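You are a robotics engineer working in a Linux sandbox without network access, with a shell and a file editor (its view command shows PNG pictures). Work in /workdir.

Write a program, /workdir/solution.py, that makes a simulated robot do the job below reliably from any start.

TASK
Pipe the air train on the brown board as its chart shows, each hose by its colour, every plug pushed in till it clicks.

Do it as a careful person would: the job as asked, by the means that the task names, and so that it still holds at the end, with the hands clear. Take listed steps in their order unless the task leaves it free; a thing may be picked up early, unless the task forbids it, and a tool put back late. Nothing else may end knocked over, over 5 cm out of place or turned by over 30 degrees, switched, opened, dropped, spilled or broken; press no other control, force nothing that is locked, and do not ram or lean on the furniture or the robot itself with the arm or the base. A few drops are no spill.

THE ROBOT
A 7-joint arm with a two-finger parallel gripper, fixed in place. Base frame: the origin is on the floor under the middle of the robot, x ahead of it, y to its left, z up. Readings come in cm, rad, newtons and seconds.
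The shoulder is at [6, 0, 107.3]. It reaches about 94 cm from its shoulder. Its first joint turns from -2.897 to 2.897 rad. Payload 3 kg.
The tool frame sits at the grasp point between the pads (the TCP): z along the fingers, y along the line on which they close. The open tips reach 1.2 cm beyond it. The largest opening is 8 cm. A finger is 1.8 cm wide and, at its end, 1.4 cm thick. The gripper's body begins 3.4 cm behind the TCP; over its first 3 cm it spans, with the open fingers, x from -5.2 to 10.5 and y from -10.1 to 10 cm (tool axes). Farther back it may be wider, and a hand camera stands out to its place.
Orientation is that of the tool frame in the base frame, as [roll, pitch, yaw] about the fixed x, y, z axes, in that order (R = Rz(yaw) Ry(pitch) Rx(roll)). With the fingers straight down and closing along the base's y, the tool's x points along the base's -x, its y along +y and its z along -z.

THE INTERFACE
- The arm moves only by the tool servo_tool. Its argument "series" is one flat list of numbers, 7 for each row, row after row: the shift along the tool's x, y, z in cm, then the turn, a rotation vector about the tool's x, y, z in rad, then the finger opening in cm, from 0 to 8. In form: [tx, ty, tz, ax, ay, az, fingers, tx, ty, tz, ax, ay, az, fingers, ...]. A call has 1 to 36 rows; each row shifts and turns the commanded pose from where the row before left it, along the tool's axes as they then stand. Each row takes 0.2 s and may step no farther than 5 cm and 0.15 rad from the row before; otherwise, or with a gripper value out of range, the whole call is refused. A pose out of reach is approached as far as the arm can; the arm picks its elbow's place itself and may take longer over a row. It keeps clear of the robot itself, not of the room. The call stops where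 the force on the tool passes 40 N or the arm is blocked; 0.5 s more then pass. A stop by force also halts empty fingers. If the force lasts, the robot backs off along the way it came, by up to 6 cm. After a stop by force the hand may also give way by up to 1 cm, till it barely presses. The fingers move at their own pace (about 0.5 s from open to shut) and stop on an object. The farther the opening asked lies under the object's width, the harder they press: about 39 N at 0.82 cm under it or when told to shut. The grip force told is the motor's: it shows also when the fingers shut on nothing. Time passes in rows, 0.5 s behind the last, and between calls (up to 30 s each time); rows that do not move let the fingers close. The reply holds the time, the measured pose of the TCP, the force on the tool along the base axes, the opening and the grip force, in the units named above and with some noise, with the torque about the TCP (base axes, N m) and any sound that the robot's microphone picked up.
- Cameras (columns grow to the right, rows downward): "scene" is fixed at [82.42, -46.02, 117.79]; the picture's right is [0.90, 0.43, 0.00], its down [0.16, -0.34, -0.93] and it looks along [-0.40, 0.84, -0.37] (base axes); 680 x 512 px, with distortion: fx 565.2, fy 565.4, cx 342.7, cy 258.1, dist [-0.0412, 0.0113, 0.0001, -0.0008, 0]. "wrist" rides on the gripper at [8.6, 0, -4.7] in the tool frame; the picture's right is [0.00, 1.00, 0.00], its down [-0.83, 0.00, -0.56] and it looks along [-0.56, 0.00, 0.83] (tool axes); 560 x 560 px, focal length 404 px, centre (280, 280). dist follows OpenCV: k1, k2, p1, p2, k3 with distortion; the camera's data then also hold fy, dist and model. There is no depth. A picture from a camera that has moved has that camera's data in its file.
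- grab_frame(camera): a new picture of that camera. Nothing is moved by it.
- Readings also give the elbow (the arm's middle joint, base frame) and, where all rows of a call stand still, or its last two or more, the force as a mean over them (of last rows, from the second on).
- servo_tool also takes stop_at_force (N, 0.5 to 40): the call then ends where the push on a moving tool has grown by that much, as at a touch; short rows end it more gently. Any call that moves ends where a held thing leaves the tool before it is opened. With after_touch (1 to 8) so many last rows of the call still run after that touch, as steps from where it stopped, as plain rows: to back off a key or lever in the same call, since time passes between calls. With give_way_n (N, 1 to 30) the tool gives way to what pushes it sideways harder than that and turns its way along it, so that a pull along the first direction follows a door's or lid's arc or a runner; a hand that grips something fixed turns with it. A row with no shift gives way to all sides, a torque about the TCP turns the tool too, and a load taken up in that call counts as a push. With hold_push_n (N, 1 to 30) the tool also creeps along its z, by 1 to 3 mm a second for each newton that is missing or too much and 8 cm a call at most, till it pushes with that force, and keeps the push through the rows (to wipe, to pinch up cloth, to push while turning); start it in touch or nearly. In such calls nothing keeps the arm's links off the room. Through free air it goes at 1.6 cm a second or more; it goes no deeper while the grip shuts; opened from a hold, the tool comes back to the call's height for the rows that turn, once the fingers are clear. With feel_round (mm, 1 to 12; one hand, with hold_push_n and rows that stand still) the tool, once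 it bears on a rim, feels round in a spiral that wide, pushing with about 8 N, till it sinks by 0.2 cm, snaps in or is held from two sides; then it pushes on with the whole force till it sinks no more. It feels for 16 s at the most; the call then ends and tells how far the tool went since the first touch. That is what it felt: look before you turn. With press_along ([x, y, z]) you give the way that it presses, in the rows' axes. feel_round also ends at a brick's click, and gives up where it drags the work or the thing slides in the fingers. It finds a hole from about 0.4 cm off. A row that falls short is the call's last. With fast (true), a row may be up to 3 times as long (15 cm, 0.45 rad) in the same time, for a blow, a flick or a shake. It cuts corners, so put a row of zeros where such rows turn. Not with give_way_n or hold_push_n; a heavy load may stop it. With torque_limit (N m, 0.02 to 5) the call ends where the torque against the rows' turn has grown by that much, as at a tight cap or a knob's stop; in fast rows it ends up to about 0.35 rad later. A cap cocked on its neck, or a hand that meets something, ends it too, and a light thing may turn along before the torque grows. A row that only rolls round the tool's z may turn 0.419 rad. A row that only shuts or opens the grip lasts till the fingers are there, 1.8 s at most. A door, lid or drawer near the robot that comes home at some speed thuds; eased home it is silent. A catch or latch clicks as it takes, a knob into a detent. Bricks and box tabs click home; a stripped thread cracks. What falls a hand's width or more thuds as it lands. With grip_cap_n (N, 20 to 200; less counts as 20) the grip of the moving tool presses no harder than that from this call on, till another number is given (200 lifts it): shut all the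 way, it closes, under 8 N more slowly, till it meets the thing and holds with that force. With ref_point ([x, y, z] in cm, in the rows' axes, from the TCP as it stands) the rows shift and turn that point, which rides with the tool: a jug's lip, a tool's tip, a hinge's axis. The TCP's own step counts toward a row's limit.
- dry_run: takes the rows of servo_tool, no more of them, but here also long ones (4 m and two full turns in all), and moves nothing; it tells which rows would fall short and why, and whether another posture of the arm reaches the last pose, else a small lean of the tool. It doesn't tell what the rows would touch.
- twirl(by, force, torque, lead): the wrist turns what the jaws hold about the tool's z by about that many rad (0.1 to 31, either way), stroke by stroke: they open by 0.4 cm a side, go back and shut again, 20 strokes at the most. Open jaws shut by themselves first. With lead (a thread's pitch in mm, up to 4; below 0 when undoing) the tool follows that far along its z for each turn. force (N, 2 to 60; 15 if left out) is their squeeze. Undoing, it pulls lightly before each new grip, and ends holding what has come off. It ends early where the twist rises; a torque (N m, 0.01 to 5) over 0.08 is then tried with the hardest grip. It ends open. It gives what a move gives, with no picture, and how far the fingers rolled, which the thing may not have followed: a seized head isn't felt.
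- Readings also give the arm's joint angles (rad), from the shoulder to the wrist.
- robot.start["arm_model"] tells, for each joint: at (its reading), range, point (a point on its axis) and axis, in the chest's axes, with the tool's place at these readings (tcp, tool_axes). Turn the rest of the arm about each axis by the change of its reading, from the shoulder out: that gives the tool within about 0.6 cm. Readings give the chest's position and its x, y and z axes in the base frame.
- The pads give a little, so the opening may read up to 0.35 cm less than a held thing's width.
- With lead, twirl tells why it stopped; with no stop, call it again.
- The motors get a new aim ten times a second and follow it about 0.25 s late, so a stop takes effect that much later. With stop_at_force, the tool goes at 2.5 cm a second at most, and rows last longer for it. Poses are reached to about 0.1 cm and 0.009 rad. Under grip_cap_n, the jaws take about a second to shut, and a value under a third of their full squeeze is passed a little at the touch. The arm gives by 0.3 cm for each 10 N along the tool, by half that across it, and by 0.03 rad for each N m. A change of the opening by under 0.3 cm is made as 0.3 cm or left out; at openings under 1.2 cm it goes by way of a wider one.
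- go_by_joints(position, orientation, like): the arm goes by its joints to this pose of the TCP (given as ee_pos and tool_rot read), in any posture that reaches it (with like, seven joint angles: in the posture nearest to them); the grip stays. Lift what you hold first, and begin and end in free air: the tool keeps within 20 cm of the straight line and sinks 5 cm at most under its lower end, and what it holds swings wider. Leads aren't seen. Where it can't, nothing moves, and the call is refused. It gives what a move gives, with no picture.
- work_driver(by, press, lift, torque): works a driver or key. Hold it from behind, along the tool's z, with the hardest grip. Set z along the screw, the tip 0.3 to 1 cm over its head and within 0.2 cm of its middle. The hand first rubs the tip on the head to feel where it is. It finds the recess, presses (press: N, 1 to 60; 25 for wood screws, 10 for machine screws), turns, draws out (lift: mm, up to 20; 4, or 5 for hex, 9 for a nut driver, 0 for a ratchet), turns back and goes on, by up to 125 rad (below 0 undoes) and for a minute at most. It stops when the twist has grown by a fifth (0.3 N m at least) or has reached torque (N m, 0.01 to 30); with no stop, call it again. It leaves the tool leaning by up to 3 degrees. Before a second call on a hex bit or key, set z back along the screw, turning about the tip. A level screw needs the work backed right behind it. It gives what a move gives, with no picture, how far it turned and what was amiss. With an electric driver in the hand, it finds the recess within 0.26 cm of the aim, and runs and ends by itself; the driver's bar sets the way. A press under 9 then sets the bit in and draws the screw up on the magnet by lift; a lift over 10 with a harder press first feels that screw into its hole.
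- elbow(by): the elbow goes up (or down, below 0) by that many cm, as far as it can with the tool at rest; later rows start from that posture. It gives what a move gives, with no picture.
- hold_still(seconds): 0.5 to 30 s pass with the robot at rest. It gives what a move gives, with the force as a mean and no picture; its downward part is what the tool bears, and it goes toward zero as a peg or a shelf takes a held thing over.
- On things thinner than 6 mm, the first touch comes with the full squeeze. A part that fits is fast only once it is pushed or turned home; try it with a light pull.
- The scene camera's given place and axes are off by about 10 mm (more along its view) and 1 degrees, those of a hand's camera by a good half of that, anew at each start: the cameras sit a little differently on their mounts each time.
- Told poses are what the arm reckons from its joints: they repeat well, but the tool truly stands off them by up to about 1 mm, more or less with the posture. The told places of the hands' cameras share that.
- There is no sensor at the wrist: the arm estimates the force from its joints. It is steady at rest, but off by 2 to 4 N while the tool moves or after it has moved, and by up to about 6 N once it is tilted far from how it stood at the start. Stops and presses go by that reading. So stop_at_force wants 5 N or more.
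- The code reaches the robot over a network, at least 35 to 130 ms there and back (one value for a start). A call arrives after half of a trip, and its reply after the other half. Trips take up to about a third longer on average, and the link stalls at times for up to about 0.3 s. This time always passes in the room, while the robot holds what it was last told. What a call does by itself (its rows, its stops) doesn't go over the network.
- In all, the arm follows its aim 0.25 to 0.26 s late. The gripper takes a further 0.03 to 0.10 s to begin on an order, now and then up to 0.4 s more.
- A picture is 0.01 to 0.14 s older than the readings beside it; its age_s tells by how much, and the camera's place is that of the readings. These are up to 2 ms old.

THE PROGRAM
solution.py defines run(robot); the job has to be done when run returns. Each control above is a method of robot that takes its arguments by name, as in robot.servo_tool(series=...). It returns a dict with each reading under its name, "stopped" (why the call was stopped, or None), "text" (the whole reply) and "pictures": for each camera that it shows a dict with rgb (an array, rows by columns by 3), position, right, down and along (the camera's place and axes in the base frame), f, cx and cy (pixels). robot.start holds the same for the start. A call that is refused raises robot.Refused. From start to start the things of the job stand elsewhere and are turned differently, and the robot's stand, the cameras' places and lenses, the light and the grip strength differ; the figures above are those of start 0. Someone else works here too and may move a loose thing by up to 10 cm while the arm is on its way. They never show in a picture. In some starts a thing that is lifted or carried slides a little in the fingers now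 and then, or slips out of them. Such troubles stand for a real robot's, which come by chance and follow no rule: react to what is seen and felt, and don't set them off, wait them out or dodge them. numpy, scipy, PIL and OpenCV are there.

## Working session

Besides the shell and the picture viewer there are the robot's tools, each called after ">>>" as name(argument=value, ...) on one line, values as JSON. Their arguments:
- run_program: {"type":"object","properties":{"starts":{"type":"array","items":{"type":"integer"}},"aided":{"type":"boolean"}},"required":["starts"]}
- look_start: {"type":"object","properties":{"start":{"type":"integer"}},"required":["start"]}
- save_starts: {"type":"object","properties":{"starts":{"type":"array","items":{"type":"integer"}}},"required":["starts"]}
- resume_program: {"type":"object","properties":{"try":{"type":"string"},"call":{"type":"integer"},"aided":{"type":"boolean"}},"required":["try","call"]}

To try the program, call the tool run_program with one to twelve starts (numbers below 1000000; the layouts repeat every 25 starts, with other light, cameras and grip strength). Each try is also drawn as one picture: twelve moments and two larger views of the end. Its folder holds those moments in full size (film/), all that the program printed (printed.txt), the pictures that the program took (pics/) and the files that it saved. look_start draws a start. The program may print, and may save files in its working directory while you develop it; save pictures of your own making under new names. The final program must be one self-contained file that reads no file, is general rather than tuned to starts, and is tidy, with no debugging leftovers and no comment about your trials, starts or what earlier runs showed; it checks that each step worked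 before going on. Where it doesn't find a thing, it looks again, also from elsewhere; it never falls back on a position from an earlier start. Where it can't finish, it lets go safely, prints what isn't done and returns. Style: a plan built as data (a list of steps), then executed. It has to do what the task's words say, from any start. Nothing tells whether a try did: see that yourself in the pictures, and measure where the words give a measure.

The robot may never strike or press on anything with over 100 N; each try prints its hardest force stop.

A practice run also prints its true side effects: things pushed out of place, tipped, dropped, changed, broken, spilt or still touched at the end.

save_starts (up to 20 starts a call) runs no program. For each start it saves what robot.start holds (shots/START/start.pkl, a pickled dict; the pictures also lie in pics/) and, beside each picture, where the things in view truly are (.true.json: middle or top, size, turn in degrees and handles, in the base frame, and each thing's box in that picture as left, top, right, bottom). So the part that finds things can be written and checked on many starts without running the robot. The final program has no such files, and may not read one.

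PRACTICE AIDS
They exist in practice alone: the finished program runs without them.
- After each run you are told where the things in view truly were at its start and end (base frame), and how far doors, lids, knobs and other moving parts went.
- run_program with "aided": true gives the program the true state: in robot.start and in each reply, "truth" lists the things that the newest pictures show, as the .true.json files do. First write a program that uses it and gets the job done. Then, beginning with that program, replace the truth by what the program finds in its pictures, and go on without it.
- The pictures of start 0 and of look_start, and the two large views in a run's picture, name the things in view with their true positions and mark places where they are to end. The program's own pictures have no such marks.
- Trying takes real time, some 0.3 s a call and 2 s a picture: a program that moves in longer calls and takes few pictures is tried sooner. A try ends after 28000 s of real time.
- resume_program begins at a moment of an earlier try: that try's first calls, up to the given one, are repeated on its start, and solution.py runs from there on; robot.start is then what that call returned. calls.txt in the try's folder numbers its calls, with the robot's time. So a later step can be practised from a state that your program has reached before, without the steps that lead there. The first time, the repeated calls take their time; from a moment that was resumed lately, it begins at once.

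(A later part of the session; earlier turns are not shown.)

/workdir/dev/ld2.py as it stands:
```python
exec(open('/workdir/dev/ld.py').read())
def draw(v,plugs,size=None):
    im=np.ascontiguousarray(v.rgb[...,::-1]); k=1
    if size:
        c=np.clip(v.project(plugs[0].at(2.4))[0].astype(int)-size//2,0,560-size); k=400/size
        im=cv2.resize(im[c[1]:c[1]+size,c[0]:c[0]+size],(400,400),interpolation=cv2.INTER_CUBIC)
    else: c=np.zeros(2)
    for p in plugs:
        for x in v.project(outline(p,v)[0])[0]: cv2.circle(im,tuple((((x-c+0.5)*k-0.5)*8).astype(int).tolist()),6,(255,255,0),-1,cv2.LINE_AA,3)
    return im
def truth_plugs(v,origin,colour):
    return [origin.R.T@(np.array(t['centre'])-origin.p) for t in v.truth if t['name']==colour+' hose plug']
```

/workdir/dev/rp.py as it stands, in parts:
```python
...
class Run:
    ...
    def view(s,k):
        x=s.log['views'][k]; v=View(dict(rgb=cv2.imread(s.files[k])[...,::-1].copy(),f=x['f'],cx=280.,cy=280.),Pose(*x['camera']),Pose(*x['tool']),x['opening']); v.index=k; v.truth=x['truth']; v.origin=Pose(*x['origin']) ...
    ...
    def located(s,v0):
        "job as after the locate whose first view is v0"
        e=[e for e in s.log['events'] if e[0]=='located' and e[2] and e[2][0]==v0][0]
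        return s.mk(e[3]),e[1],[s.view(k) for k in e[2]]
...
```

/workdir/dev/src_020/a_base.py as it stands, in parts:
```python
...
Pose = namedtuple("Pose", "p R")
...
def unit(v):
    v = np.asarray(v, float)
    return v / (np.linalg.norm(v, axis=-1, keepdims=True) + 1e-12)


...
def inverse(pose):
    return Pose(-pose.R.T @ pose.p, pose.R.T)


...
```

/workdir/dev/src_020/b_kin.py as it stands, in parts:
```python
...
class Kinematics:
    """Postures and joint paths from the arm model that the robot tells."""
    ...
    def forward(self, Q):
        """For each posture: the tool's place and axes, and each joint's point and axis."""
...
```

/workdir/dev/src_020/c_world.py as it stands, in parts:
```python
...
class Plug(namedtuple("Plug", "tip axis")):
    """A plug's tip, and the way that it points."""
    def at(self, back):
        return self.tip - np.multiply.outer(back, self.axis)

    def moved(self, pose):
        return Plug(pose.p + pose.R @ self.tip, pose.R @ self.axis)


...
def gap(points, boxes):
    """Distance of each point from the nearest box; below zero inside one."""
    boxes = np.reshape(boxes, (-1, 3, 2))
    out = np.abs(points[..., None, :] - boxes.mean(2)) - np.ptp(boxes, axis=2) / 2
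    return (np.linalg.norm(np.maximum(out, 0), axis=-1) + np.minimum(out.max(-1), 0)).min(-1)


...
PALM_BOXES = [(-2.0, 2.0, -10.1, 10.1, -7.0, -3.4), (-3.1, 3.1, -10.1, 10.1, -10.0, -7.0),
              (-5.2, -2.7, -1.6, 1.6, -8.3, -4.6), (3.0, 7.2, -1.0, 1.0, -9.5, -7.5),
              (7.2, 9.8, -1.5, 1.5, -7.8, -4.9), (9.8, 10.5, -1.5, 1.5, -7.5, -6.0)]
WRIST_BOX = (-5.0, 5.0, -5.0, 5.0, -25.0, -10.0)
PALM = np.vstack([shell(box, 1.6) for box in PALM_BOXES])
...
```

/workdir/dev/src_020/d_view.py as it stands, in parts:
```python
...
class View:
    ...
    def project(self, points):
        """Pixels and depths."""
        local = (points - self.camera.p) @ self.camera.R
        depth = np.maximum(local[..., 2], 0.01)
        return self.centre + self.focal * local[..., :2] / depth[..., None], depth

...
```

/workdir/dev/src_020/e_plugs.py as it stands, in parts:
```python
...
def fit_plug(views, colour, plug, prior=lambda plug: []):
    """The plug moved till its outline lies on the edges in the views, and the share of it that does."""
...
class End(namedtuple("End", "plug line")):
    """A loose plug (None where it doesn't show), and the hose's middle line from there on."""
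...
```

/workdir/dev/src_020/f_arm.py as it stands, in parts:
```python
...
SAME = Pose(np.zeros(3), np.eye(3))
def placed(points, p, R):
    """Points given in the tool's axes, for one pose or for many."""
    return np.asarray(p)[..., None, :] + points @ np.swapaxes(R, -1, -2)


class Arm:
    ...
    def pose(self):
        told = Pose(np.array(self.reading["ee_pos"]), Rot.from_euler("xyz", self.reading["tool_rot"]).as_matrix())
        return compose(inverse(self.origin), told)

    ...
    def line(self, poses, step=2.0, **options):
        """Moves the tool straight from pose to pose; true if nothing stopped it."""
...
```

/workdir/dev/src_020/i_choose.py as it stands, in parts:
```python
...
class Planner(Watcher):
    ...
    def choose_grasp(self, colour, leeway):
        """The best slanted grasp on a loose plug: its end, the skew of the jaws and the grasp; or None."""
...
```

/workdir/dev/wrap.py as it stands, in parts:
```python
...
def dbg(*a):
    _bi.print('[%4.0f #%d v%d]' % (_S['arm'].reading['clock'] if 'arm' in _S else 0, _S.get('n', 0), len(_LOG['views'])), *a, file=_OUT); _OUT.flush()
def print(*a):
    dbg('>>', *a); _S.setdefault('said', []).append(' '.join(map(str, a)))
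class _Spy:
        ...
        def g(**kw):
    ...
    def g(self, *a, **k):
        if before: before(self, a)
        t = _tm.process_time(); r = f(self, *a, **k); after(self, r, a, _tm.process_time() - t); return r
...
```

```bash
cd /workdir; cat > tmp/a8.py <<'E'
exec(open('/workdir/dev/rp.py').read())
np.set_printoptions(precision=2,suppress=True,linewidth=200)
acc=[];ref=[]
for name in ['020_start0','020_start2','020_start3','020_start5']:
    R=Run(name); K=Kinematics(R.start,SAME); o=Pose(*R.log['views'][-1]['origin']); KB=Kinematics(R.start,o)
    for q0,kw,q in R.log['joints']:
        if 'like' not in kw: continue
        l=np.array(kw['like']); p,Rr,P,A=[a[0] for a in K.forward(l)]
        cam=p+Rr@[9,0,-6]; f=A[4]
        def seg(x,a,b): t=np.clip((x-a)@(b-a)/((b-a)@(b-a)),0,1); return np.linalg.norm(x-a-t*(b-a))
        hand=placed(PALM,p,Rr)
        d1=min(seg(x,P[5]-5*f+8*A[5],P[5]-17*f+7*A[5]) for x in hand[::3]); d2=min(seg(x,P[5]-20*f,P[5]-35*f) for x in hand[::3])
        d3=np.linalg.norm((hand-P[0])[:,:2],axis=1).min()
        (acc if q is not None else ref).append((l,d1,d2,d3,np.linalg.norm((P[5]-P[0])[:2]),KB.forward(l)[0][0]))
print('refused'); [print(a[0],np.array(a[1:5]).round(1),a[5].round(0)) for a in ref]
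print('low q6'); [print(a[0],np.array(a[1:5]).round(1)) for a in sorted(acc,key=lambda a:a[0][5])[:6]]
print('high q4'); [print(a[0],np.array(a[1:5]).round(1)) for a in sorted(acc,key=lambda a:-a[0][3])[:5]]
for i in (1,2,3,4): print(i,np.sort([a[i] for a in acc])[:8].round(1))
E
python tmp/a8.py
```

```text
refused
[-0.16  0.2   1.07  2.69  0.88 -0.29 -0.94] [15.6 29.9 34.5 32.2] [17. -9. 16.]
[ 0.47  0.04  0.37  2.91  0.07 -0.37 -0.12] [16.  29.4 30.6 25. ] [ 13. -13.  16.]
[-1.31  1.26  1.92  2.89 -1.6   1.01  0.97] [16.8 27.8 26.1 25.1] [ 15. -17.  25.]
[-1.19  0.6   1.34  2.78 -0.1  -0.27 -0.86] [15.7 30.  35.  29.2] [ 25. -13.  17.]
[-1.55  1.28  1.85  2.84 -1.54  0.92  0.65] [16.8 29.9 27.4 27. ] [ 15. -17.  25.]
[-1.08 -0.19  1.69  2.44 -0.29  0.7   1.92] [16.5 29.7 37.8 39.6] [ 23. -15.  20.]
low q6
[ 1.68  0.25 -0.88  2.77 -0.28 -0.52  0.48] [16.8 28.1 36.1 29.3]
[ 0.55  0.2   0.05  2.72 -0.61 -0.52  0.18] [16.3 28.1 36.5 30.8]
[ 0.    0.3   0.51  2.67 -0.8  -0.51  0.03] [15.9 28.2 37.2 32.1]
[ 2.13  0.44 -1.23  2.77 -0.22 -0.47  0.8 ] [16.8 28.6 36.4 29.4]
[-1.64  0.27  2.16  2.97  0.49 -0.46 -0.44] [15.3 28.7 30.  23.5]
[-1.42  0.34  2.49  2.59  2.24 -0.43 -2.13] [17.7 28.9 26.1 33.2]
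high q4
[-1.64  0.27  2.16  2.97  0.49 -0.46 -0.44] [15.3 28.7 30.  23.5]
[-1.61  0.62  2.46  2.93  1.07  0.08 -0.88] [16.1 31.1 27.  23.5]
[-1.66  0.61  2.46  2.93  1.06  0.13 -0.93] [16.1 31.  27.1 23.7]
[-1.71  0.64  2.46  2.92  1.18  0.1  -1.11] [16.1 30.8 27.  23.6]
[-1.79  0.6   2.44  2.91  1.21  0.08 -1.24] [16.2 30.7 27.2 24.3]
1 [12.4 12.4 12.4 12.4 12.5 12.5 12.6 12.7]
2 [18.  18.  18.4 19.  19.1 19.2 19.3 19.4]
3 [23.6 23.9 25.8 26.1 26.2 26.3 26.5 26.5]
4 [23.5 23.5 23.6 23.7 24.3 24.4 24.7 25.1]
```

```bash
cd /workdir; cat > tmp/a9.py <<'E'
exec(open('/workdir/dev/rp.py').read())
import re
np.set_printoptions(precision=2,suppress=True,linewidth=200)
D=[]
for name in ['018_start0','018_start2','018_start3','020_start0','020_start2','020_start3','020_start5']:
    R=Run(name); L=open(R.d+'/dbg.txt').read().split('\n'); H={e[2]:e for e in R.log['events'] if e[0]=='held'}
    for l,n in zip(L,L[1:]):
        m=re.search(r'v(\d+)\]\s+into.*depths \[(.*)\] off \[\s*(\S+)\s+(\S+)\s*\]',l)
        if m and 'clicked' in n and int(m[1])-1 in H:
            k=int(m[1])-1; e=H[k]; held=Plug(*e[4]); way=unit(np.array([-held.axis[2],0,held.axis[0]]))
            D.append((name,k,e[1],R.view(k),held,Plug(held.tip-float(m[4])*way,held.axis),way,float(m[2].split()[-1]),H.get(k-2) and Plug(*H[k-2][3])))
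pickle.dump([(d[0],d[1],d[2],tuple(d[4]),tuple(d[5]),d[6],d[7],d[8] and tuple(d[8])) for d in D],open('tmp/ins.pkl','wb'))
for name,k,c,v,held,true,way,dep,first in D:
    out=[]
    for rad in (0.775,(v.opening+0.08)/2):
        BODY_RADIUS=rad; to=inverse(v.tool)
        pr=lambda p:[p.moved(to).at(2.6)[1]/0.4,*(p.moved(to).axis-held.axis)/0.03]
        p,q=fit_plug([v],c,held.moved(v.tool),pr); p=p.moved(to); out+= [(p.tip-true.tip)@way]
    print(name,k,c[:3],'w',v.opening,'first %.2f'%((first.tip-true.tip)@way) if first else '','used %.2f'%((held.tip-true.tip)@way),'fit',np.array(out),'q %.2f'%q,'depth',dep)
E
python tmp/a9.py
```

```text
018_start0 23 yel w 1.38 first 0.08 used 0.07 fit [-0.13 -0.38] q 0.70 depth 1.47
018_start0 30 yel w 1.43 first 0.02 used 0.01 fit [-0.14 -0.18] q 0.72 depth 1.4
018_start0 62 gre w 1.38 first 0.38 used -0.32 fit [-0.34 -0.34] q 0.36 depth 1.62
018_start0 69 gre w 1.38 first -0.03 used -0.03 fit [-0.36 -0.44] q 0.58 depth 1.42
018_start0 80 blu w 1.38 first -0.02 used -0.03 fit [-0.28 -0.26] q 0.70 depth 1.42
018_start0 87 blu w 1.33 first -0.65 used 0.18 fit [-0.14 -0.5 ] q 0.56 depth 1.78
018_start0 94 bla w 1.38 first 0.23 used 0.23 fit [ 0.29 -0.22] q 0.60 depth 1.44
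018_start2 23 yel w 1.4 first -0.36 used -0.35 fit [-0.4  -0.51] q 0.70 depth 1.74
018_start2 30 yel w 1.33 first -0.64 used -0.79 fit [-1.07 -1.5 ] q 0.62 depth 1.7
018_start2 37 red w 1.4 first -0.10 used -0.10 fit [-0.27 -0.28] q 0.74 depth 1.44
018_start2 87 gre w 1.4 first -0.11 used -0.10 fit [-0.22 -0.22] q 0.52 depth 1.56
018_start2 94 gre w 1.44 first 0.01 used 0.00 fit [-0.21 -0.14] q 0.50 depth 1.44
018_start2 105 blu w 1.4 first -0.14 used -0.14 fit [-0.35 -0.3 ] q 0.60 depth 1.49
018_start2 112 blu w 1.4 first -0.46 used -0.45 fit [-0.22 -0.37] q 0.66 depth 1.93
018_start2 147 red w 1.48 first 0.17 used 0.16 fit [-0.14 -0.1 ] q 0.74 depth 1.81
018_start3 47 yel w 1.39 first 0.29 used 0.29 fit [0.45 0.11] q 0.60 depth 1.39
018_start3 133 gre w 1.45 first 0.07 used 0.07 fit [-0.54 -0.54] q 0.38 depth 1.33
018_start3 163 gre w 1.45 first 0.05 used 0.00 fit [-0.18 -0.17] q 0.28 depth 1.99
018_start3 170 bla w 1.36 first 0.11 used 0.13 fit [ 0.23 -0.7 ] q 0.72 depth 1.35
020_start0 23 red w 1.38 first 0.04 used 0.04 fit [-0.22 -0.25] q 0.66 depth 1.45
020_start0 30 red w 1.38 first 0.05 used 0.02 fit [-0.17 -0.31] q 0.72 depth 1.42
020_start0 37 yel w 1.38 first -0.08 used -0.08 fit [-0.34 -0.43] q 0.66 depth 1.45
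020_start0 44 yel w 1.43 first -0.02 used -0.02 fit [-0.27 -0.32] q 0.72 depth 1.43
020_start0 55 gre w 1.4 first -0.06 used -0.05 fit [-0.44 -0.49] q 0.52 depth 1.78
020_start0 82 blu w 1.38 first -0.17 used -0.19 fit [-0.33 -0.55] q 0.64 depth 1.45
020_start0 89 blu w 1.38 first -0.01 used -0.01 fit [-0.22 -0.26] q 0.68 depth 1.41
020_start0 96 bla w 1.38 first 0.01 used 0.01 fit [-0.21 -0.24] q 0.68 depth 1.42
020_start2 23 red w 1.4 first -0.28 used -0.28 fit [-0.32 -0.36] q 0.74 depth 1.54
020_start2 30 red w 1.4 first -0.02 used -0.03 fit [ 0.24 -0.14] q 0.60 depth 1.49
020_start2 37 yel w 1.4 first -0.08 used -0.08 fit [-0.21 -0.32] q 0.68 depth 1.47
020_start2 44 yel w 1.4 first -0.00 used -0.01 fit [-0.03 -0.24] q 0.58 depth 1.45
020_start2 86 bla w 1.4 first -0.00 used -0.01 fit [ 0.03 -0.21] q 0.68 depth 1.45
020_start2 99 yel w 1.48 first 0.22 used 0.46 fit [-0.15 -0.05] q 0.74 depth 1.54
020_start2 134 blu w 1.37 first -0.04 used -0.04 fit [-0.18 -0.38] q 0.46 depth 1.48
020_start2 141 blu w 1.4 first -0.03 used -0.04 fit [-0.1  -0.12] q 0.60 depth 1.48
020_start3 23 red w 1.39 first 0.02 used 0.01 fit [-0.19 -0.3 ] q 0.64 depth 1.47
020_start3 30 red w 1.39 first 0.00 used 0.00 fit [ 0.24 -0.06] q 0.68 depth 1.45
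020_start3 37 yel w 1.39 first 0.04 used 0.04 fit [ 0.15 -0.01] q 0.60 depth 1.36
020_start3 51 yel w 1.39 first 0.00 used 0.00 fit [-0.14 -0.24] q 0.58 depth 1.4
020_start3 62 blu w 1.39 first 0.03 used 0.00 fit [-0.27 -0.36] q 0.34 depth 1.11
020_start3 69 blu w 1.39 first -0.01 used 0.17 fit [ 0.07 -0.21] q 0.48 depth 1.36
020_start3 84 gre w 1.42 first 0.25 used 0.25 fit [-0.14 -0.18] q 0.44 depth 1.36
020_start3 91 gre w 1.42 first 0.03 used 0.03 fit [-0.09 -0.13] q 0.38 depth 1.36
020_start3 98 bla w 1.39 first 0.01 used 0.04 fit [ 0.2  -0.25] q 0.70 depth 1.32
020_start5 23 red w 1.4 first -0.09 used -0.09 fit [-0.05  0.04] q 0.66 depth 1.52
020_start5 30 red w 1.4 first -0.27 used -0.26 fit [-0.32 -0.32] q 0.60 depth 1.18
020_start5 37 yel w 1.41 first 0.24 used -0.45 fit [-0.4  -0.33] q 0.58 depth 1.13
020_start5 71 gre w 1.36 first -0.58 used -0.57 fit [-0.49 -0.76] q 0.52 depth 1.16
020_start5 86 gre w 1.33 first -0.69 used 0.16 fit [-0.41 -0.55] q 0.54 depth 1.52
020_start5 117 bla w 1.4 first 0.24 used 0.24 fit [ 0.27 -0.15] q 0.68 depth 1.18
020_start5 160 blu w 1.4 first -0.17 used -0.17 fit [0.01 0.04] q 0.60 depth 1.4
020_start5 167 blu w 1.4 first -0.11 used -0.11 fit [0.45 0.11] q 0.70 depth 1.4
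```

```bash
cd /workdir; cat > tmp/b1.py <<'E'
exec(open('/workdir/dev/rp.py').read())
np.set_printoptions(precision=1,suppress=True,linewidth=200)
ims=[]
for name,v0 in [('020_start0',56),('020_start5',72)]:
    R=Run(name); j,c,vs=R.located(v0); e,sk,g=j.choose_grasp(c,2.5)
    loc=(e.line-g.pose.p)@g.pose.R
    print(e.line[:38:3]); print(loc[:8].T); print(gap(loc,PALM_BOXES+[WRIST_BOX]))
    for v in (vs[0],R.view(v0+3)):
        im=draw(v,[e.plug])
        for x in v.project(e.line)[0]: cv2.circle(im,tuple(x.astype(int).tolist()),2,(0,0,255),-1)
        ims.append(im)
cv2.imwrite('tmp/m.png',cv2.resize(np.hstack(ims),None,fx=0.7,fy=0.7,interpolation=cv2.INTER_AREA))
E
python tmp/b1.py
```

```text
[[42.9  0.6  5.6]
 [43.8  0.7  8.5]
 [44.7  0.6 11.4]
 [45.8  0.7 14.1]
 [47.2  1.  16.8]
 [48.6  1.3 19.3]
 [50.2  3.2 20.8]
 [51.9  5.7 21.4]
 [53.6  8.1 21.7]
 [55.3 10.5 22.2]
 [57.1 12.9 22.5]
 [58.8 15.3 22.9]
 [60.6 17.7 23.2]]
[[-1.6 -2.2 -2.8 -3.4 -4.  -4.6 -5.2 -5.7]
 [-0.2 -0.3 -0.4 -0.6 -0.7 -0.9 -1.1 -1.2]
 [-0.5 -1.3 -2.1 -2.8 -3.7 -4.5 -5.2 -6.1]]
[ 2.9  2.1  1.5  1.6  0.9  0.1 -0.   0.5  1.1  1.7  2.3  3.   3.5  4.   4.5  5.2  5.9  6.5  7.1  7.8  8.6  9.3 10.  10.9 11.7 12.4 13.1 13.8 14.4 15.2 15.9 16.6 17.4 18.2 19.1 19.9 20.8 21.6]
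[[42.1 -0.   6.1]
 [42.8  0.2  9. ]
 [43.5  0.3 11.9]
 [44.4  0.3 14.8]
 [45.6  0.2 17.5]
 [47.   0.6 20. ]
 [48.7  3.  20.7]
 [50.3  5.4 21.2]
 [52.   7.9 21.5]
 [53.6 10.4 21.9]
 [55.2 12.9 22.4]
 [56.9 15.3 23. ]
 [58.6 17.7 23.6]]
[[-1.5 -2.1 -2.7 -3.4 -4.1 -4.6 -5.2 -5.8]
 [-0.   0.  -0.1 -0.3 -0.3 -0.4 -0.5 -0.6]
 [-0.7 -1.5 -2.3 -3.  -3.8 -4.6 -5.4 -6.2]]
[ 2.7  1.9  1.4  1.5  0.8  0.   0.   0.6  1.1  1.6  2.1  2.7  3.1  3.5  4.   4.4  4.7  4.8  5.1  5.4  5.8  6.3  6.9  7.7  8.4  9.2 10.  10.5 11.1 11.7 12.4 13.1 13.9 14.8 15.6 16.5 17.3 18.2]
```

View /workdir/tmp/m.png

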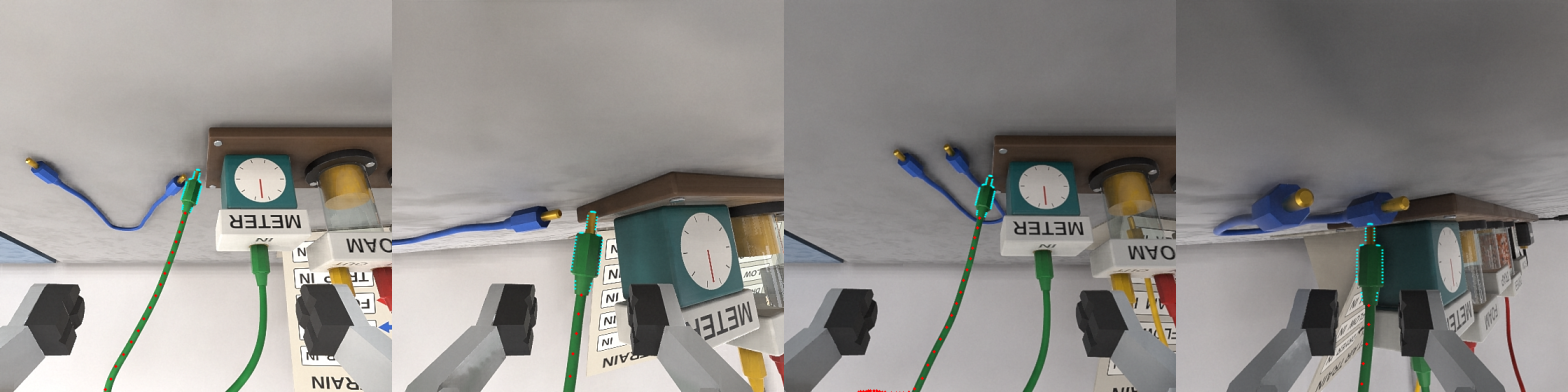

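```bash
cd /workdir; cat > tmp/b2.py <<'E'
exec(open('/workdir/dev/rp.py').read())
np.set_printoptions(precision=2,suppress=True,linewidth=200)
rows=[]
for name,k,c,held,true,way,dep,first in pickle.load(open('tmp/ins.pkl','rb')):
    R=Run(name); ev=[e for e in R.log['events'] if e[0]=='located' and e[1]==c and e[2][-1]<k][-1]
    es=[End(p and Plug(*p),l) for p,l in ev[3]['ends'][c]]; tool=Pose(*R.log['views'][k-2]['tool'])
    e=min([e for e in es if e.plug],key=lambda e:np.linalg.norm(e.plug.at(3.35)-tool.p))
    if e.plug.axis[2]>-0.7: continue
    loc=(e.line[:12]-tool.p)@tool.R; x,y=[np.interp(4.6,-loc[:,2],loc[:,i]) for i in (0,1)]
    rows.append((x,y,-(first[0]-true[0])@way,R.log['views'][k]['opening'],name,k,e.plug.at(2.4)))
for r in sorted(rows,key=lambda r:r[0]): print('x %.2f y %.2f deeper %.2f w %.2f'%r[:4],*r[4:])
E
python tmp/b2.py
```

```text
x -10.20 y -3.48 deeper -0.01 w 1.44 018_start2 94 [35.18 -3.9  10.1 ]
x -6.67 y -0.23 deeper -0.17 w 1.48 018_start2 147 [ 6.61 -4.54  8.26]
x -6.49 y -0.26 deeper 0.03 w 1.38 018_start0 69 [26.75 -3.71  3.51]
x -6.45 y 0.46 deeper 0.01 w 1.38 020_start0 89 [ 7.32 -3.    5.67]
x -6.40 y 0.36 deeper 0.02 w 1.43 020_start0 44 [25.44 -4.11  5.81]
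x -6.29 y 1.67 deeper -0.22 w 1.48 020_start2 99 [29.21  0.18 12.79]
x -6.18 y -0.40 deeper -0.03 w 1.42 020_start3 91 [41.59  0.85  5.14]
x -6.18 y -0.23 deeper 0.27 w 1.40 020_start5 30 [30.13 -3.42  5.26]
x -6.13 y -0.36 deeper 0.01 w 1.39 020_start3 69 [17.17 -3.95  5.52]
x -6.03 y 1.40 deeper -0.05 w 1.38 020_start0 30 [21.17 -3.85  6.59]
x -6.00 y 0.52 deeper 0.00 w 1.40 020_start2 44 [25.14 -3.6   6.02]
x -5.71 y -0.25 deeper 0.02 w 1.40 020_start2 30 [29.57 -4.24  4.94]
x -5.71 y 0.46 deeper -0.00 w 1.39 020_start3 30 [21.09 -3.73  5.73]
x -5.63 y 0.62 deeper -0.00 w 1.39 020_start3 51 [24.85 -3.78  5.7 ]
x -5.60 y 0.38 deeper -0.02 w 1.43 018_start0 30 [25.77 -4.47  6.23]
x -5.40 y 0.44 deeper 0.11 w 1.40 020_start5 167 [ 7.56 -3.28  5.62]
x -5.31 y 0.34 deeper 0.46 w 1.40 018_start2 112 [ 8.29 -4.12  5.52]
x -4.88 y -0.24 deeper 0.69 w 1.33 020_start5 86 [41.96  0.56  3.26]
x -4.87 y 0.31 deeper -0.05 w 1.45 018_start3 163 [31.9  -5.97  3.28]
x -4.81 y -2.43 deeper 0.03 w 1.40 020_start2 141 [ 4.58 -3.03  3.51]
x -4.77 y 0.35 deeper 0.64 w 1.33 018_start2 30 [25.05 -3.65  5.71]
x -4.68 y 0.33 deeper 0.65 w 1.33 018_start0 87 [ 7.45 -3.55  5.36]
```

```bash
cd /workdir; ls; wc -l dev/src/*.py; cat dev/src/a_base.py dev/src/b_kin.py dev/src/c_world.py
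```

```text
__pycache__
dev
pics
runs
shots
solution.py
start0
tmp
   71 dev/src/a_base.py
  105 dev/src/b_kin.py
   85 dev/src/c_world.py
  190 dev/src/d_view.py
  254 dev/src/e_plugs.py
  161 dev/src/f_arm.py
  110 dev/src/g_grasp.py
  165 dev/src/h_job.py
  193 dev/src/i_choose.py
  252 dev/src/j_work.py
 1586 total
"""Pipes the air train on the brown board: five hoses, each plug pushed in till it clicks.

Lengths are in cm, angles in rad. The board's frame has its origin on the table under FLOW IN:
s runs along the row of sockets to the right, d away from the robot, z up.
"""
import heapq
from collections import namedtuple
from contextlib import suppress
from functools import cached_property, lru_cache
from itertools import combinations, islice, permutations, product

import cv2
import numpy as np
from scipy.linalg import solveh_banded
from scipy.ndimage import map_coordinates
from scipy.optimize import least_squares
from scipy.sparse.csgraph import connected_components
from scipy.spatial import cKDTree
from scipy.spatial.transform import Rotation as Rot

UP = np.array([0.0, 0.0, 1.0])
TABLE = 74.0
CAMERA_AT = np.array([8.6, 0.0, -4.7])
CAMERA_TILT = np.radians(34.2)

Pose = namedtuple("Pose", "p R")


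class Trouble(Exception):
    """A step did not work; its text says what was seen or felt."""


class NoWay(Trouble):
    """The arm can't get to a pose; it has come to no harm."""


def unit(v):
    v = np.asarray(v, float)
    return v / (np.linalg.norm(v, axis=-1, keepdims=True) + 1e-12)


def turn(rotvec):
    return Rot.from_rotvec(rotvec).as_matrix()


def frame(z, x):
    """Axes with the given z, and x as near to the given one as can be."""
    z = unit(z)
    x = unit(x - z * np.dot(x, z))
    return np.column_stack([x, np.cross(z, x), z])


def inverse(pose):
    return Pose(-pose.R.T @ pose.p, pose.R.T)


def compose(a, b):
    return Pose(a.p + a.R @ b.p, a.R @ b.R)


def between(a, b, shift, angle):
    """Poses from behind a up to b, in even steps no longer than shift and angle."""
    w = Rot.from_matrix(a.R.T @ b.R).as_rotvec()
    n = max(1, int(np.ceil(max(np.linalg.norm(b.p - a.p) / shift, np.linalg.norm(w) / angle))))
    return [Pose(a.p + (b.p - a.p) * k / n, a.R @ turn(w * k / n)) for k in range(1, n + 1)]


def look_pose(target, direction, distance, top):
    """Tool pose whose camera looks at target along direction, the picture's top toward top."""
    R = frame(direction, np.asarray(top, float)) @ turn([0, CAMERA_TILT, 0])
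    return Pose(target - distance * unit(direction) - R @ CAMERA_AT, R)


# ---------------------------------------------------------------- the arm's kinematics

class Kinematics:
    """Postures and joint paths from the arm model that the robot tells."""

    def __init__(self, start, origin):
        model = start["arm_model"]
        chest = compose(inverse(origin), Pose(np.array(start["chest position"]), np.array(start["chest axes"]).T))
        self.rest = np.array(model["at"])
        self.low, self.high = np.array(model["range"]).T
        # Farther than this, the elbow would come to the mast at the stand's rear left corner.
        self.high[0], self.low[1] = 2.45, -0.75
        self.points = np.array(model["point"]) @ chest.R.T + chest.p
        self.axes = unit(model["axis"]) @ chest.R.T
        self.tcp = chest.R @ np.array(model["tcp"]) + chest.p
        self.tool = Rot.from_matrix(chest.R @ np.array(model["tool_axes"]).T).as_matrix()
        self.skew = np.array([np.cross(np.eye(3), a) for a in self.axes])
        self.shoulder, self.chest = self.points[0], chest

    def forward(self, Q):
        """For each posture: the tool's place and axes, and each joint's point and axis."""
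        d = (np.atleast_2d(Q) - self.rest)[..., None, None]
        E = np.eye(3) + np.sin(d) * self.skew + (1 - np.cos(d)) * (self.skew @ self.skew)
        R, t = np.eye(3)[None], np.zeros(3)
        P, A = np.empty((2, len(E), 7, 3))
        for i in range(7):
            P[:, i], A[:, i] = R @ self.points[i] + t, R @ self.axes[i]
            R = R @ E[:, i]
            t = P[:, i] - R @ self.points[i]
        return R @ self.tcp + t, R @ self.tool, P, A

    def margin(self, Q):
        return np.minimum(Q - self.low, self.high - Q).min(-1)

    def may_reach(self, pose, spare=0.0):
        """A quick test of whether the wrist's middle can come within the stretched arm's length."""
        flange = pose.p - 20.7 * pose.R[:, 2] - self.shoulder
        along = flange @ pose.R[:, 2]
        return np.hypot(along, np.sqrt(flange @ flange - along ** 2) - 8.8) < 71.0 - spare

    def _miss(self, Q, p, R):
        """How far the tool is off the poses (cm, rad), and how that changes with the joints."""
        p1, R1, P, A = self.forward(Q)
        error = np.c_[p1 - p, Rot.from_matrix(R1 @ np.swapaxes(R, -1, -2)).as_rotvec()]
        return error, np.concatenate([np.cross(A, p1[:, None] - P), A], 2).transpose(0, 2, 1)

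    def _strain(self, Q):
        """How far each joint stands in the zone near its stops, signed."""
        return np.maximum(Q - self.high + 0.45, 0) + np.minimum(Q - self.low - 0.45, 0)

    def postures(self, pose):
        """Different postures that reach the pose, the freest first."""
        bearing = np.arctan2(*((pose.p - self.shoulder) @ self.chest.R)[1::-1])
        seeds = [[bearing - 1.1 * side, 0.3 + 0.7 * abs(side), 1.1 * side, 2.2, wrist, 0.9, roll]
                 for side in (0, 1, -1) for wrist in (0, -2, 2) for roll in (-2.6, -0.8, 1.2)]
        Q = np.clip(seeds, self.low + 0.1, self.high - 0.1)
        weight = np.array([1, 1, 1, 30, 30, 30.0])
        for k in range(45):
            error, J = self._miss(Q, pose.p, pose.R)
            error, J, strain = error * weight, J * weight[:, None], self._strain(Q)
            ease = (4.0 if k < 38 else 0.0) * (strain != 0)
            H = J.transpose(0, 2, 1) @ J + np.eye(7) * (ease + 1.0)[:, None]
            step = -np.linalg.solve(H, (np.einsum("nij,ni->nj", J, error) + ease * strain)[..., None])[..., 0]
            step /= np.maximum(1, np.abs(step).max(1, keepdims=True) / 0.4)
            Q = np.clip(Q + step, self.low + 0.06, self.high - 0.06)
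        Q = Q[np.linalg.norm(self._miss(Q, pose.p, pose.R)[0] * weight, axis=1) < 0.1]
        found = []
        for q in Q[np.argsort((self._strain(Q) ** 2).sum(1))]:
            if all(np.abs(q - other).max() > 0.6 for other in found):
                found.append(q)
        return found

    def follow(self, poses, first, last, steady):
        """A smooth joint path between two postures that keeps to the poses as well as it can.

        Unless steady, the tool may turn freely on the way. The last posture may shift along the
        elbow's swing. Returns the path and its cost.
        """
        n = len(poses)
        p, R = np.array([x.p for x in poses]), np.array([x.R for x in poses])
        Q = first + (last - first) * np.linspace(1 / n, 1, n)[:, None]
        weight = np.tile(np.repeat([1.0, 10.0] if steady else [0.7, 1.0], 3), (n, 1))
        weight[-1] = np.repeat([20, 200], 3)
        ease, smooth = np.full((n, 1), 6.0), 12.0
        ease[-1] = 150
        for _ in range(30):
            error, J = self._miss(Q, p, R)
            error, J, strain = error * weight, J * weight[..., None], self._strain(Q)
            steps = np.diff(np.vstack([first, Q]), axis=0)
            slope = np.einsum("nij,ni->nj", J, error) + ease * strain + smooth * steps
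            slope[:-1] -= smooth * steps[1:]
            stuck = ((Q <= self.low + 0.06) & (slope > 0)) | ((Q >= self.high - 0.06) & (slope < 0))
            H = J.transpose(0, 2, 1) @ J + np.eye(7) * (ease * (strain != 0) + 2 * smooth + 1e6 * stuck)[:, None]
            H[-1] -= np.eye(7) * (smooth - 0.5)
            band = np.zeros((8, 7 * n))
            for k in range(7):
                band[k].reshape(n, 7)[:, :7 - k] = np.diagonal(H, -k, 1, 2)
            band[7, :-7] = -smooth
            step = -solveh_banded(band[:7 * n], slope.ravel(), lower=True).reshape(n, 7)
            Q = np.clip(Q + step / max(1, np.abs(step).max() / 0.3), self.low + 0.06, self.high - 0.06)
        error = self._miss(Q, p, R)[0] * weight
        steps = np.diff(np.vstack([first, Q]), axis=0)
        return Q, (error ** 2).sum() + (ease * self._strain(Q) ** 2).sum() + smooth * (steps ** 2).sum()


# ---------------------------------------------------------------- the workplace, in the board's frame

# Socket faces: place along the row, and height over the table.
SOCKETS = {name: np.array([s, 0.0, z]) for name, s, z in [
    ("FLOW IN", 0.0, 9.6), ("FLOW OUT", 3.8, 9.6), ("DRYER IN", 8.6, 11.1), ("DRYER OUT", 12.4, 11.1),
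    ("TRAP IN", 17.2, 9.1), ("TRAP OUT", 21.0, 9.1), ("FOAM IN", 25.8, 11.1), ("FOAM OUT", 29.6, 11.1),
    ("METER IN", 36.3, 9.1)]}
PUMP_OUTLET = np.array([-9.0, -1.5, 6.5])

# Boxes as s, d and z ranges.
HEADS = [(s - 3.6, s + 3.6, -3.2, 1.65, z - 2.2, z)
         for s, z in [(1.9, 9.6), (10.5, 11.1), (19.1, 9.1), (27.7, 11.1), (36.3, 9.1)]]
OPAQUE = HEADS + [(32.9, 39.7, -3.2, 1.65, 0, 7), (-10.3, -3.7, -3.8, 2.8, 0, 6), (0.4, 3.4, -2.2, 0.8, 0, 7.4)]
COLUMNS = [box for s in (10.5, 19.1, 27.7)
           for box in [(s - 1.8, s + 1.8, -2.6, 1.2, 0, 9), (s - 2.8, s + 2.8, -3.6, 2.2, 0, 1.9)]]
BOARD = (-11.5, 41.0, -5.5, 4.5, 0, 1.2)
CHART_STAND = (-18.0, 46.0, 7.0, 35.0, 0, 27.0)
TABLE_TOP = (-42.0, 76.0, -20.5, 30.0, -5.0, 0.0)
WALL = (-99.0, -44.0, -150.0, 99.0, -74.0, 150.0)
SOLIDS = np.array(OPAQUE + COLUMNS + [BOARD, CHART_STAND, WALL, (-99, 150, -20.5, 99, -20, 0)], float)

# A plug along its axis, from the tip: brass pin, eight-sided body, conical sleeve.
PIN_END, BODY_END, SLEEVE_END = 1.4, 3.75, 4.8
PIN_RADIUS, BODY_RADIUS, HOSE_RADIUS = 0.275, 0.775, 0.32
HOSE_LENGTH = 37


class Plug(namedtuple("Plug", "tip axis")):
    """A plug's tip, and the way that it points."""

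    def at(self, back):
        return self.tip - np.multiply.outer(back, self.axis)

    def moved(self, pose):
        return Plug(pose.p + pose.R @ self.tip, pose.R @ self.axis)


def heading(yaw):
    """The level direction that is turned left by yaw from straight away from the robot."""
    return np.array([-np.sin(yaw), np.cos(yaw), 0.0])


def gap(points, boxes):
    """Distance of each point from the nearest box; below zero inside one."""
    boxes = np.reshape(boxes, (-1, 3, 2))
    out = np.abs(points[..., None, :] - boxes.mean(2)) - np.ptp(boxes, axis=2) / 2
    return (np.linalg.norm(np.maximum(out, 0), axis=-1) + np.minimum(out.max(-1), 0)).min(-1)


def lattice(box, step):
    """Points that fill a box, no farther apart than step."""
    sides = [np.linspace(a, b, int(np.ceil((b - a) / step)) + 1) for a, b in np.reshape(box, (3, 2))]
    return np.stack(np.meshgrid(*sides, indexing="ij"), -1).reshape(-1, 3)


def arch(a, b):
    """Points along a hose that stands on two upright plugs."""
    rise, t = (HOSE_LENGTH - 0.6 * np.linalg.norm(b - a)) / 1.55 * UP, np.linspace(0, 1, 30)[:, None]
    return (1 - t) ** 3 * a + 3 * t * (1 - t) * ((1 - t) * a + t * b + rise) + t ** 3 * b


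def shell(box, step):
    points = lattice(box, step)
    return points[gap(points, box) > -1e-6]


def finger_boxes(opening):
    """The two fingers in the tool's axes."""
    return [(-0.9, 0.9, *sorted([side * opening / 2, side * (opening / 2 + thick)]), z0, z1)
            for side in (-1, 1) for thick, z0, z1 in [(1.4, -0.6, 1.2), (2.0, -1.5, -0.6), (2.55, -3.4, -1.5)]]


# The gripper's body, and the camera on its stalk.
PALM_BOXES = [(-2.0, 2.0, -10.1, 10.1, -7.0, -3.4), (-3.1, 3.1, -10.1, 10.1, -10.0, -7.0),
              (-5.2, -2.7, -1.6, 1.6, -8.3, -4.6), (3.0, 7.2, -1.0, 1.0, -9.5, -7.5),
              (7.2, 9.8, -1.5, 1.5, -7.8, -4.9), (9.8, 10.5, -1.5, 1.5, -7.5, -6.0)]
WRIST_BOX = (-5.0, 5.0, -5.0, 5.0, -25.0, -10.0)
PALM = np.vstack([shell(box, 1.6) for box in PALM_BOXES])


@lru_cache
def finger_points(opening):
    return np.vstack([shell(box, 0.9) for box in finger_boxes(opening)])
```

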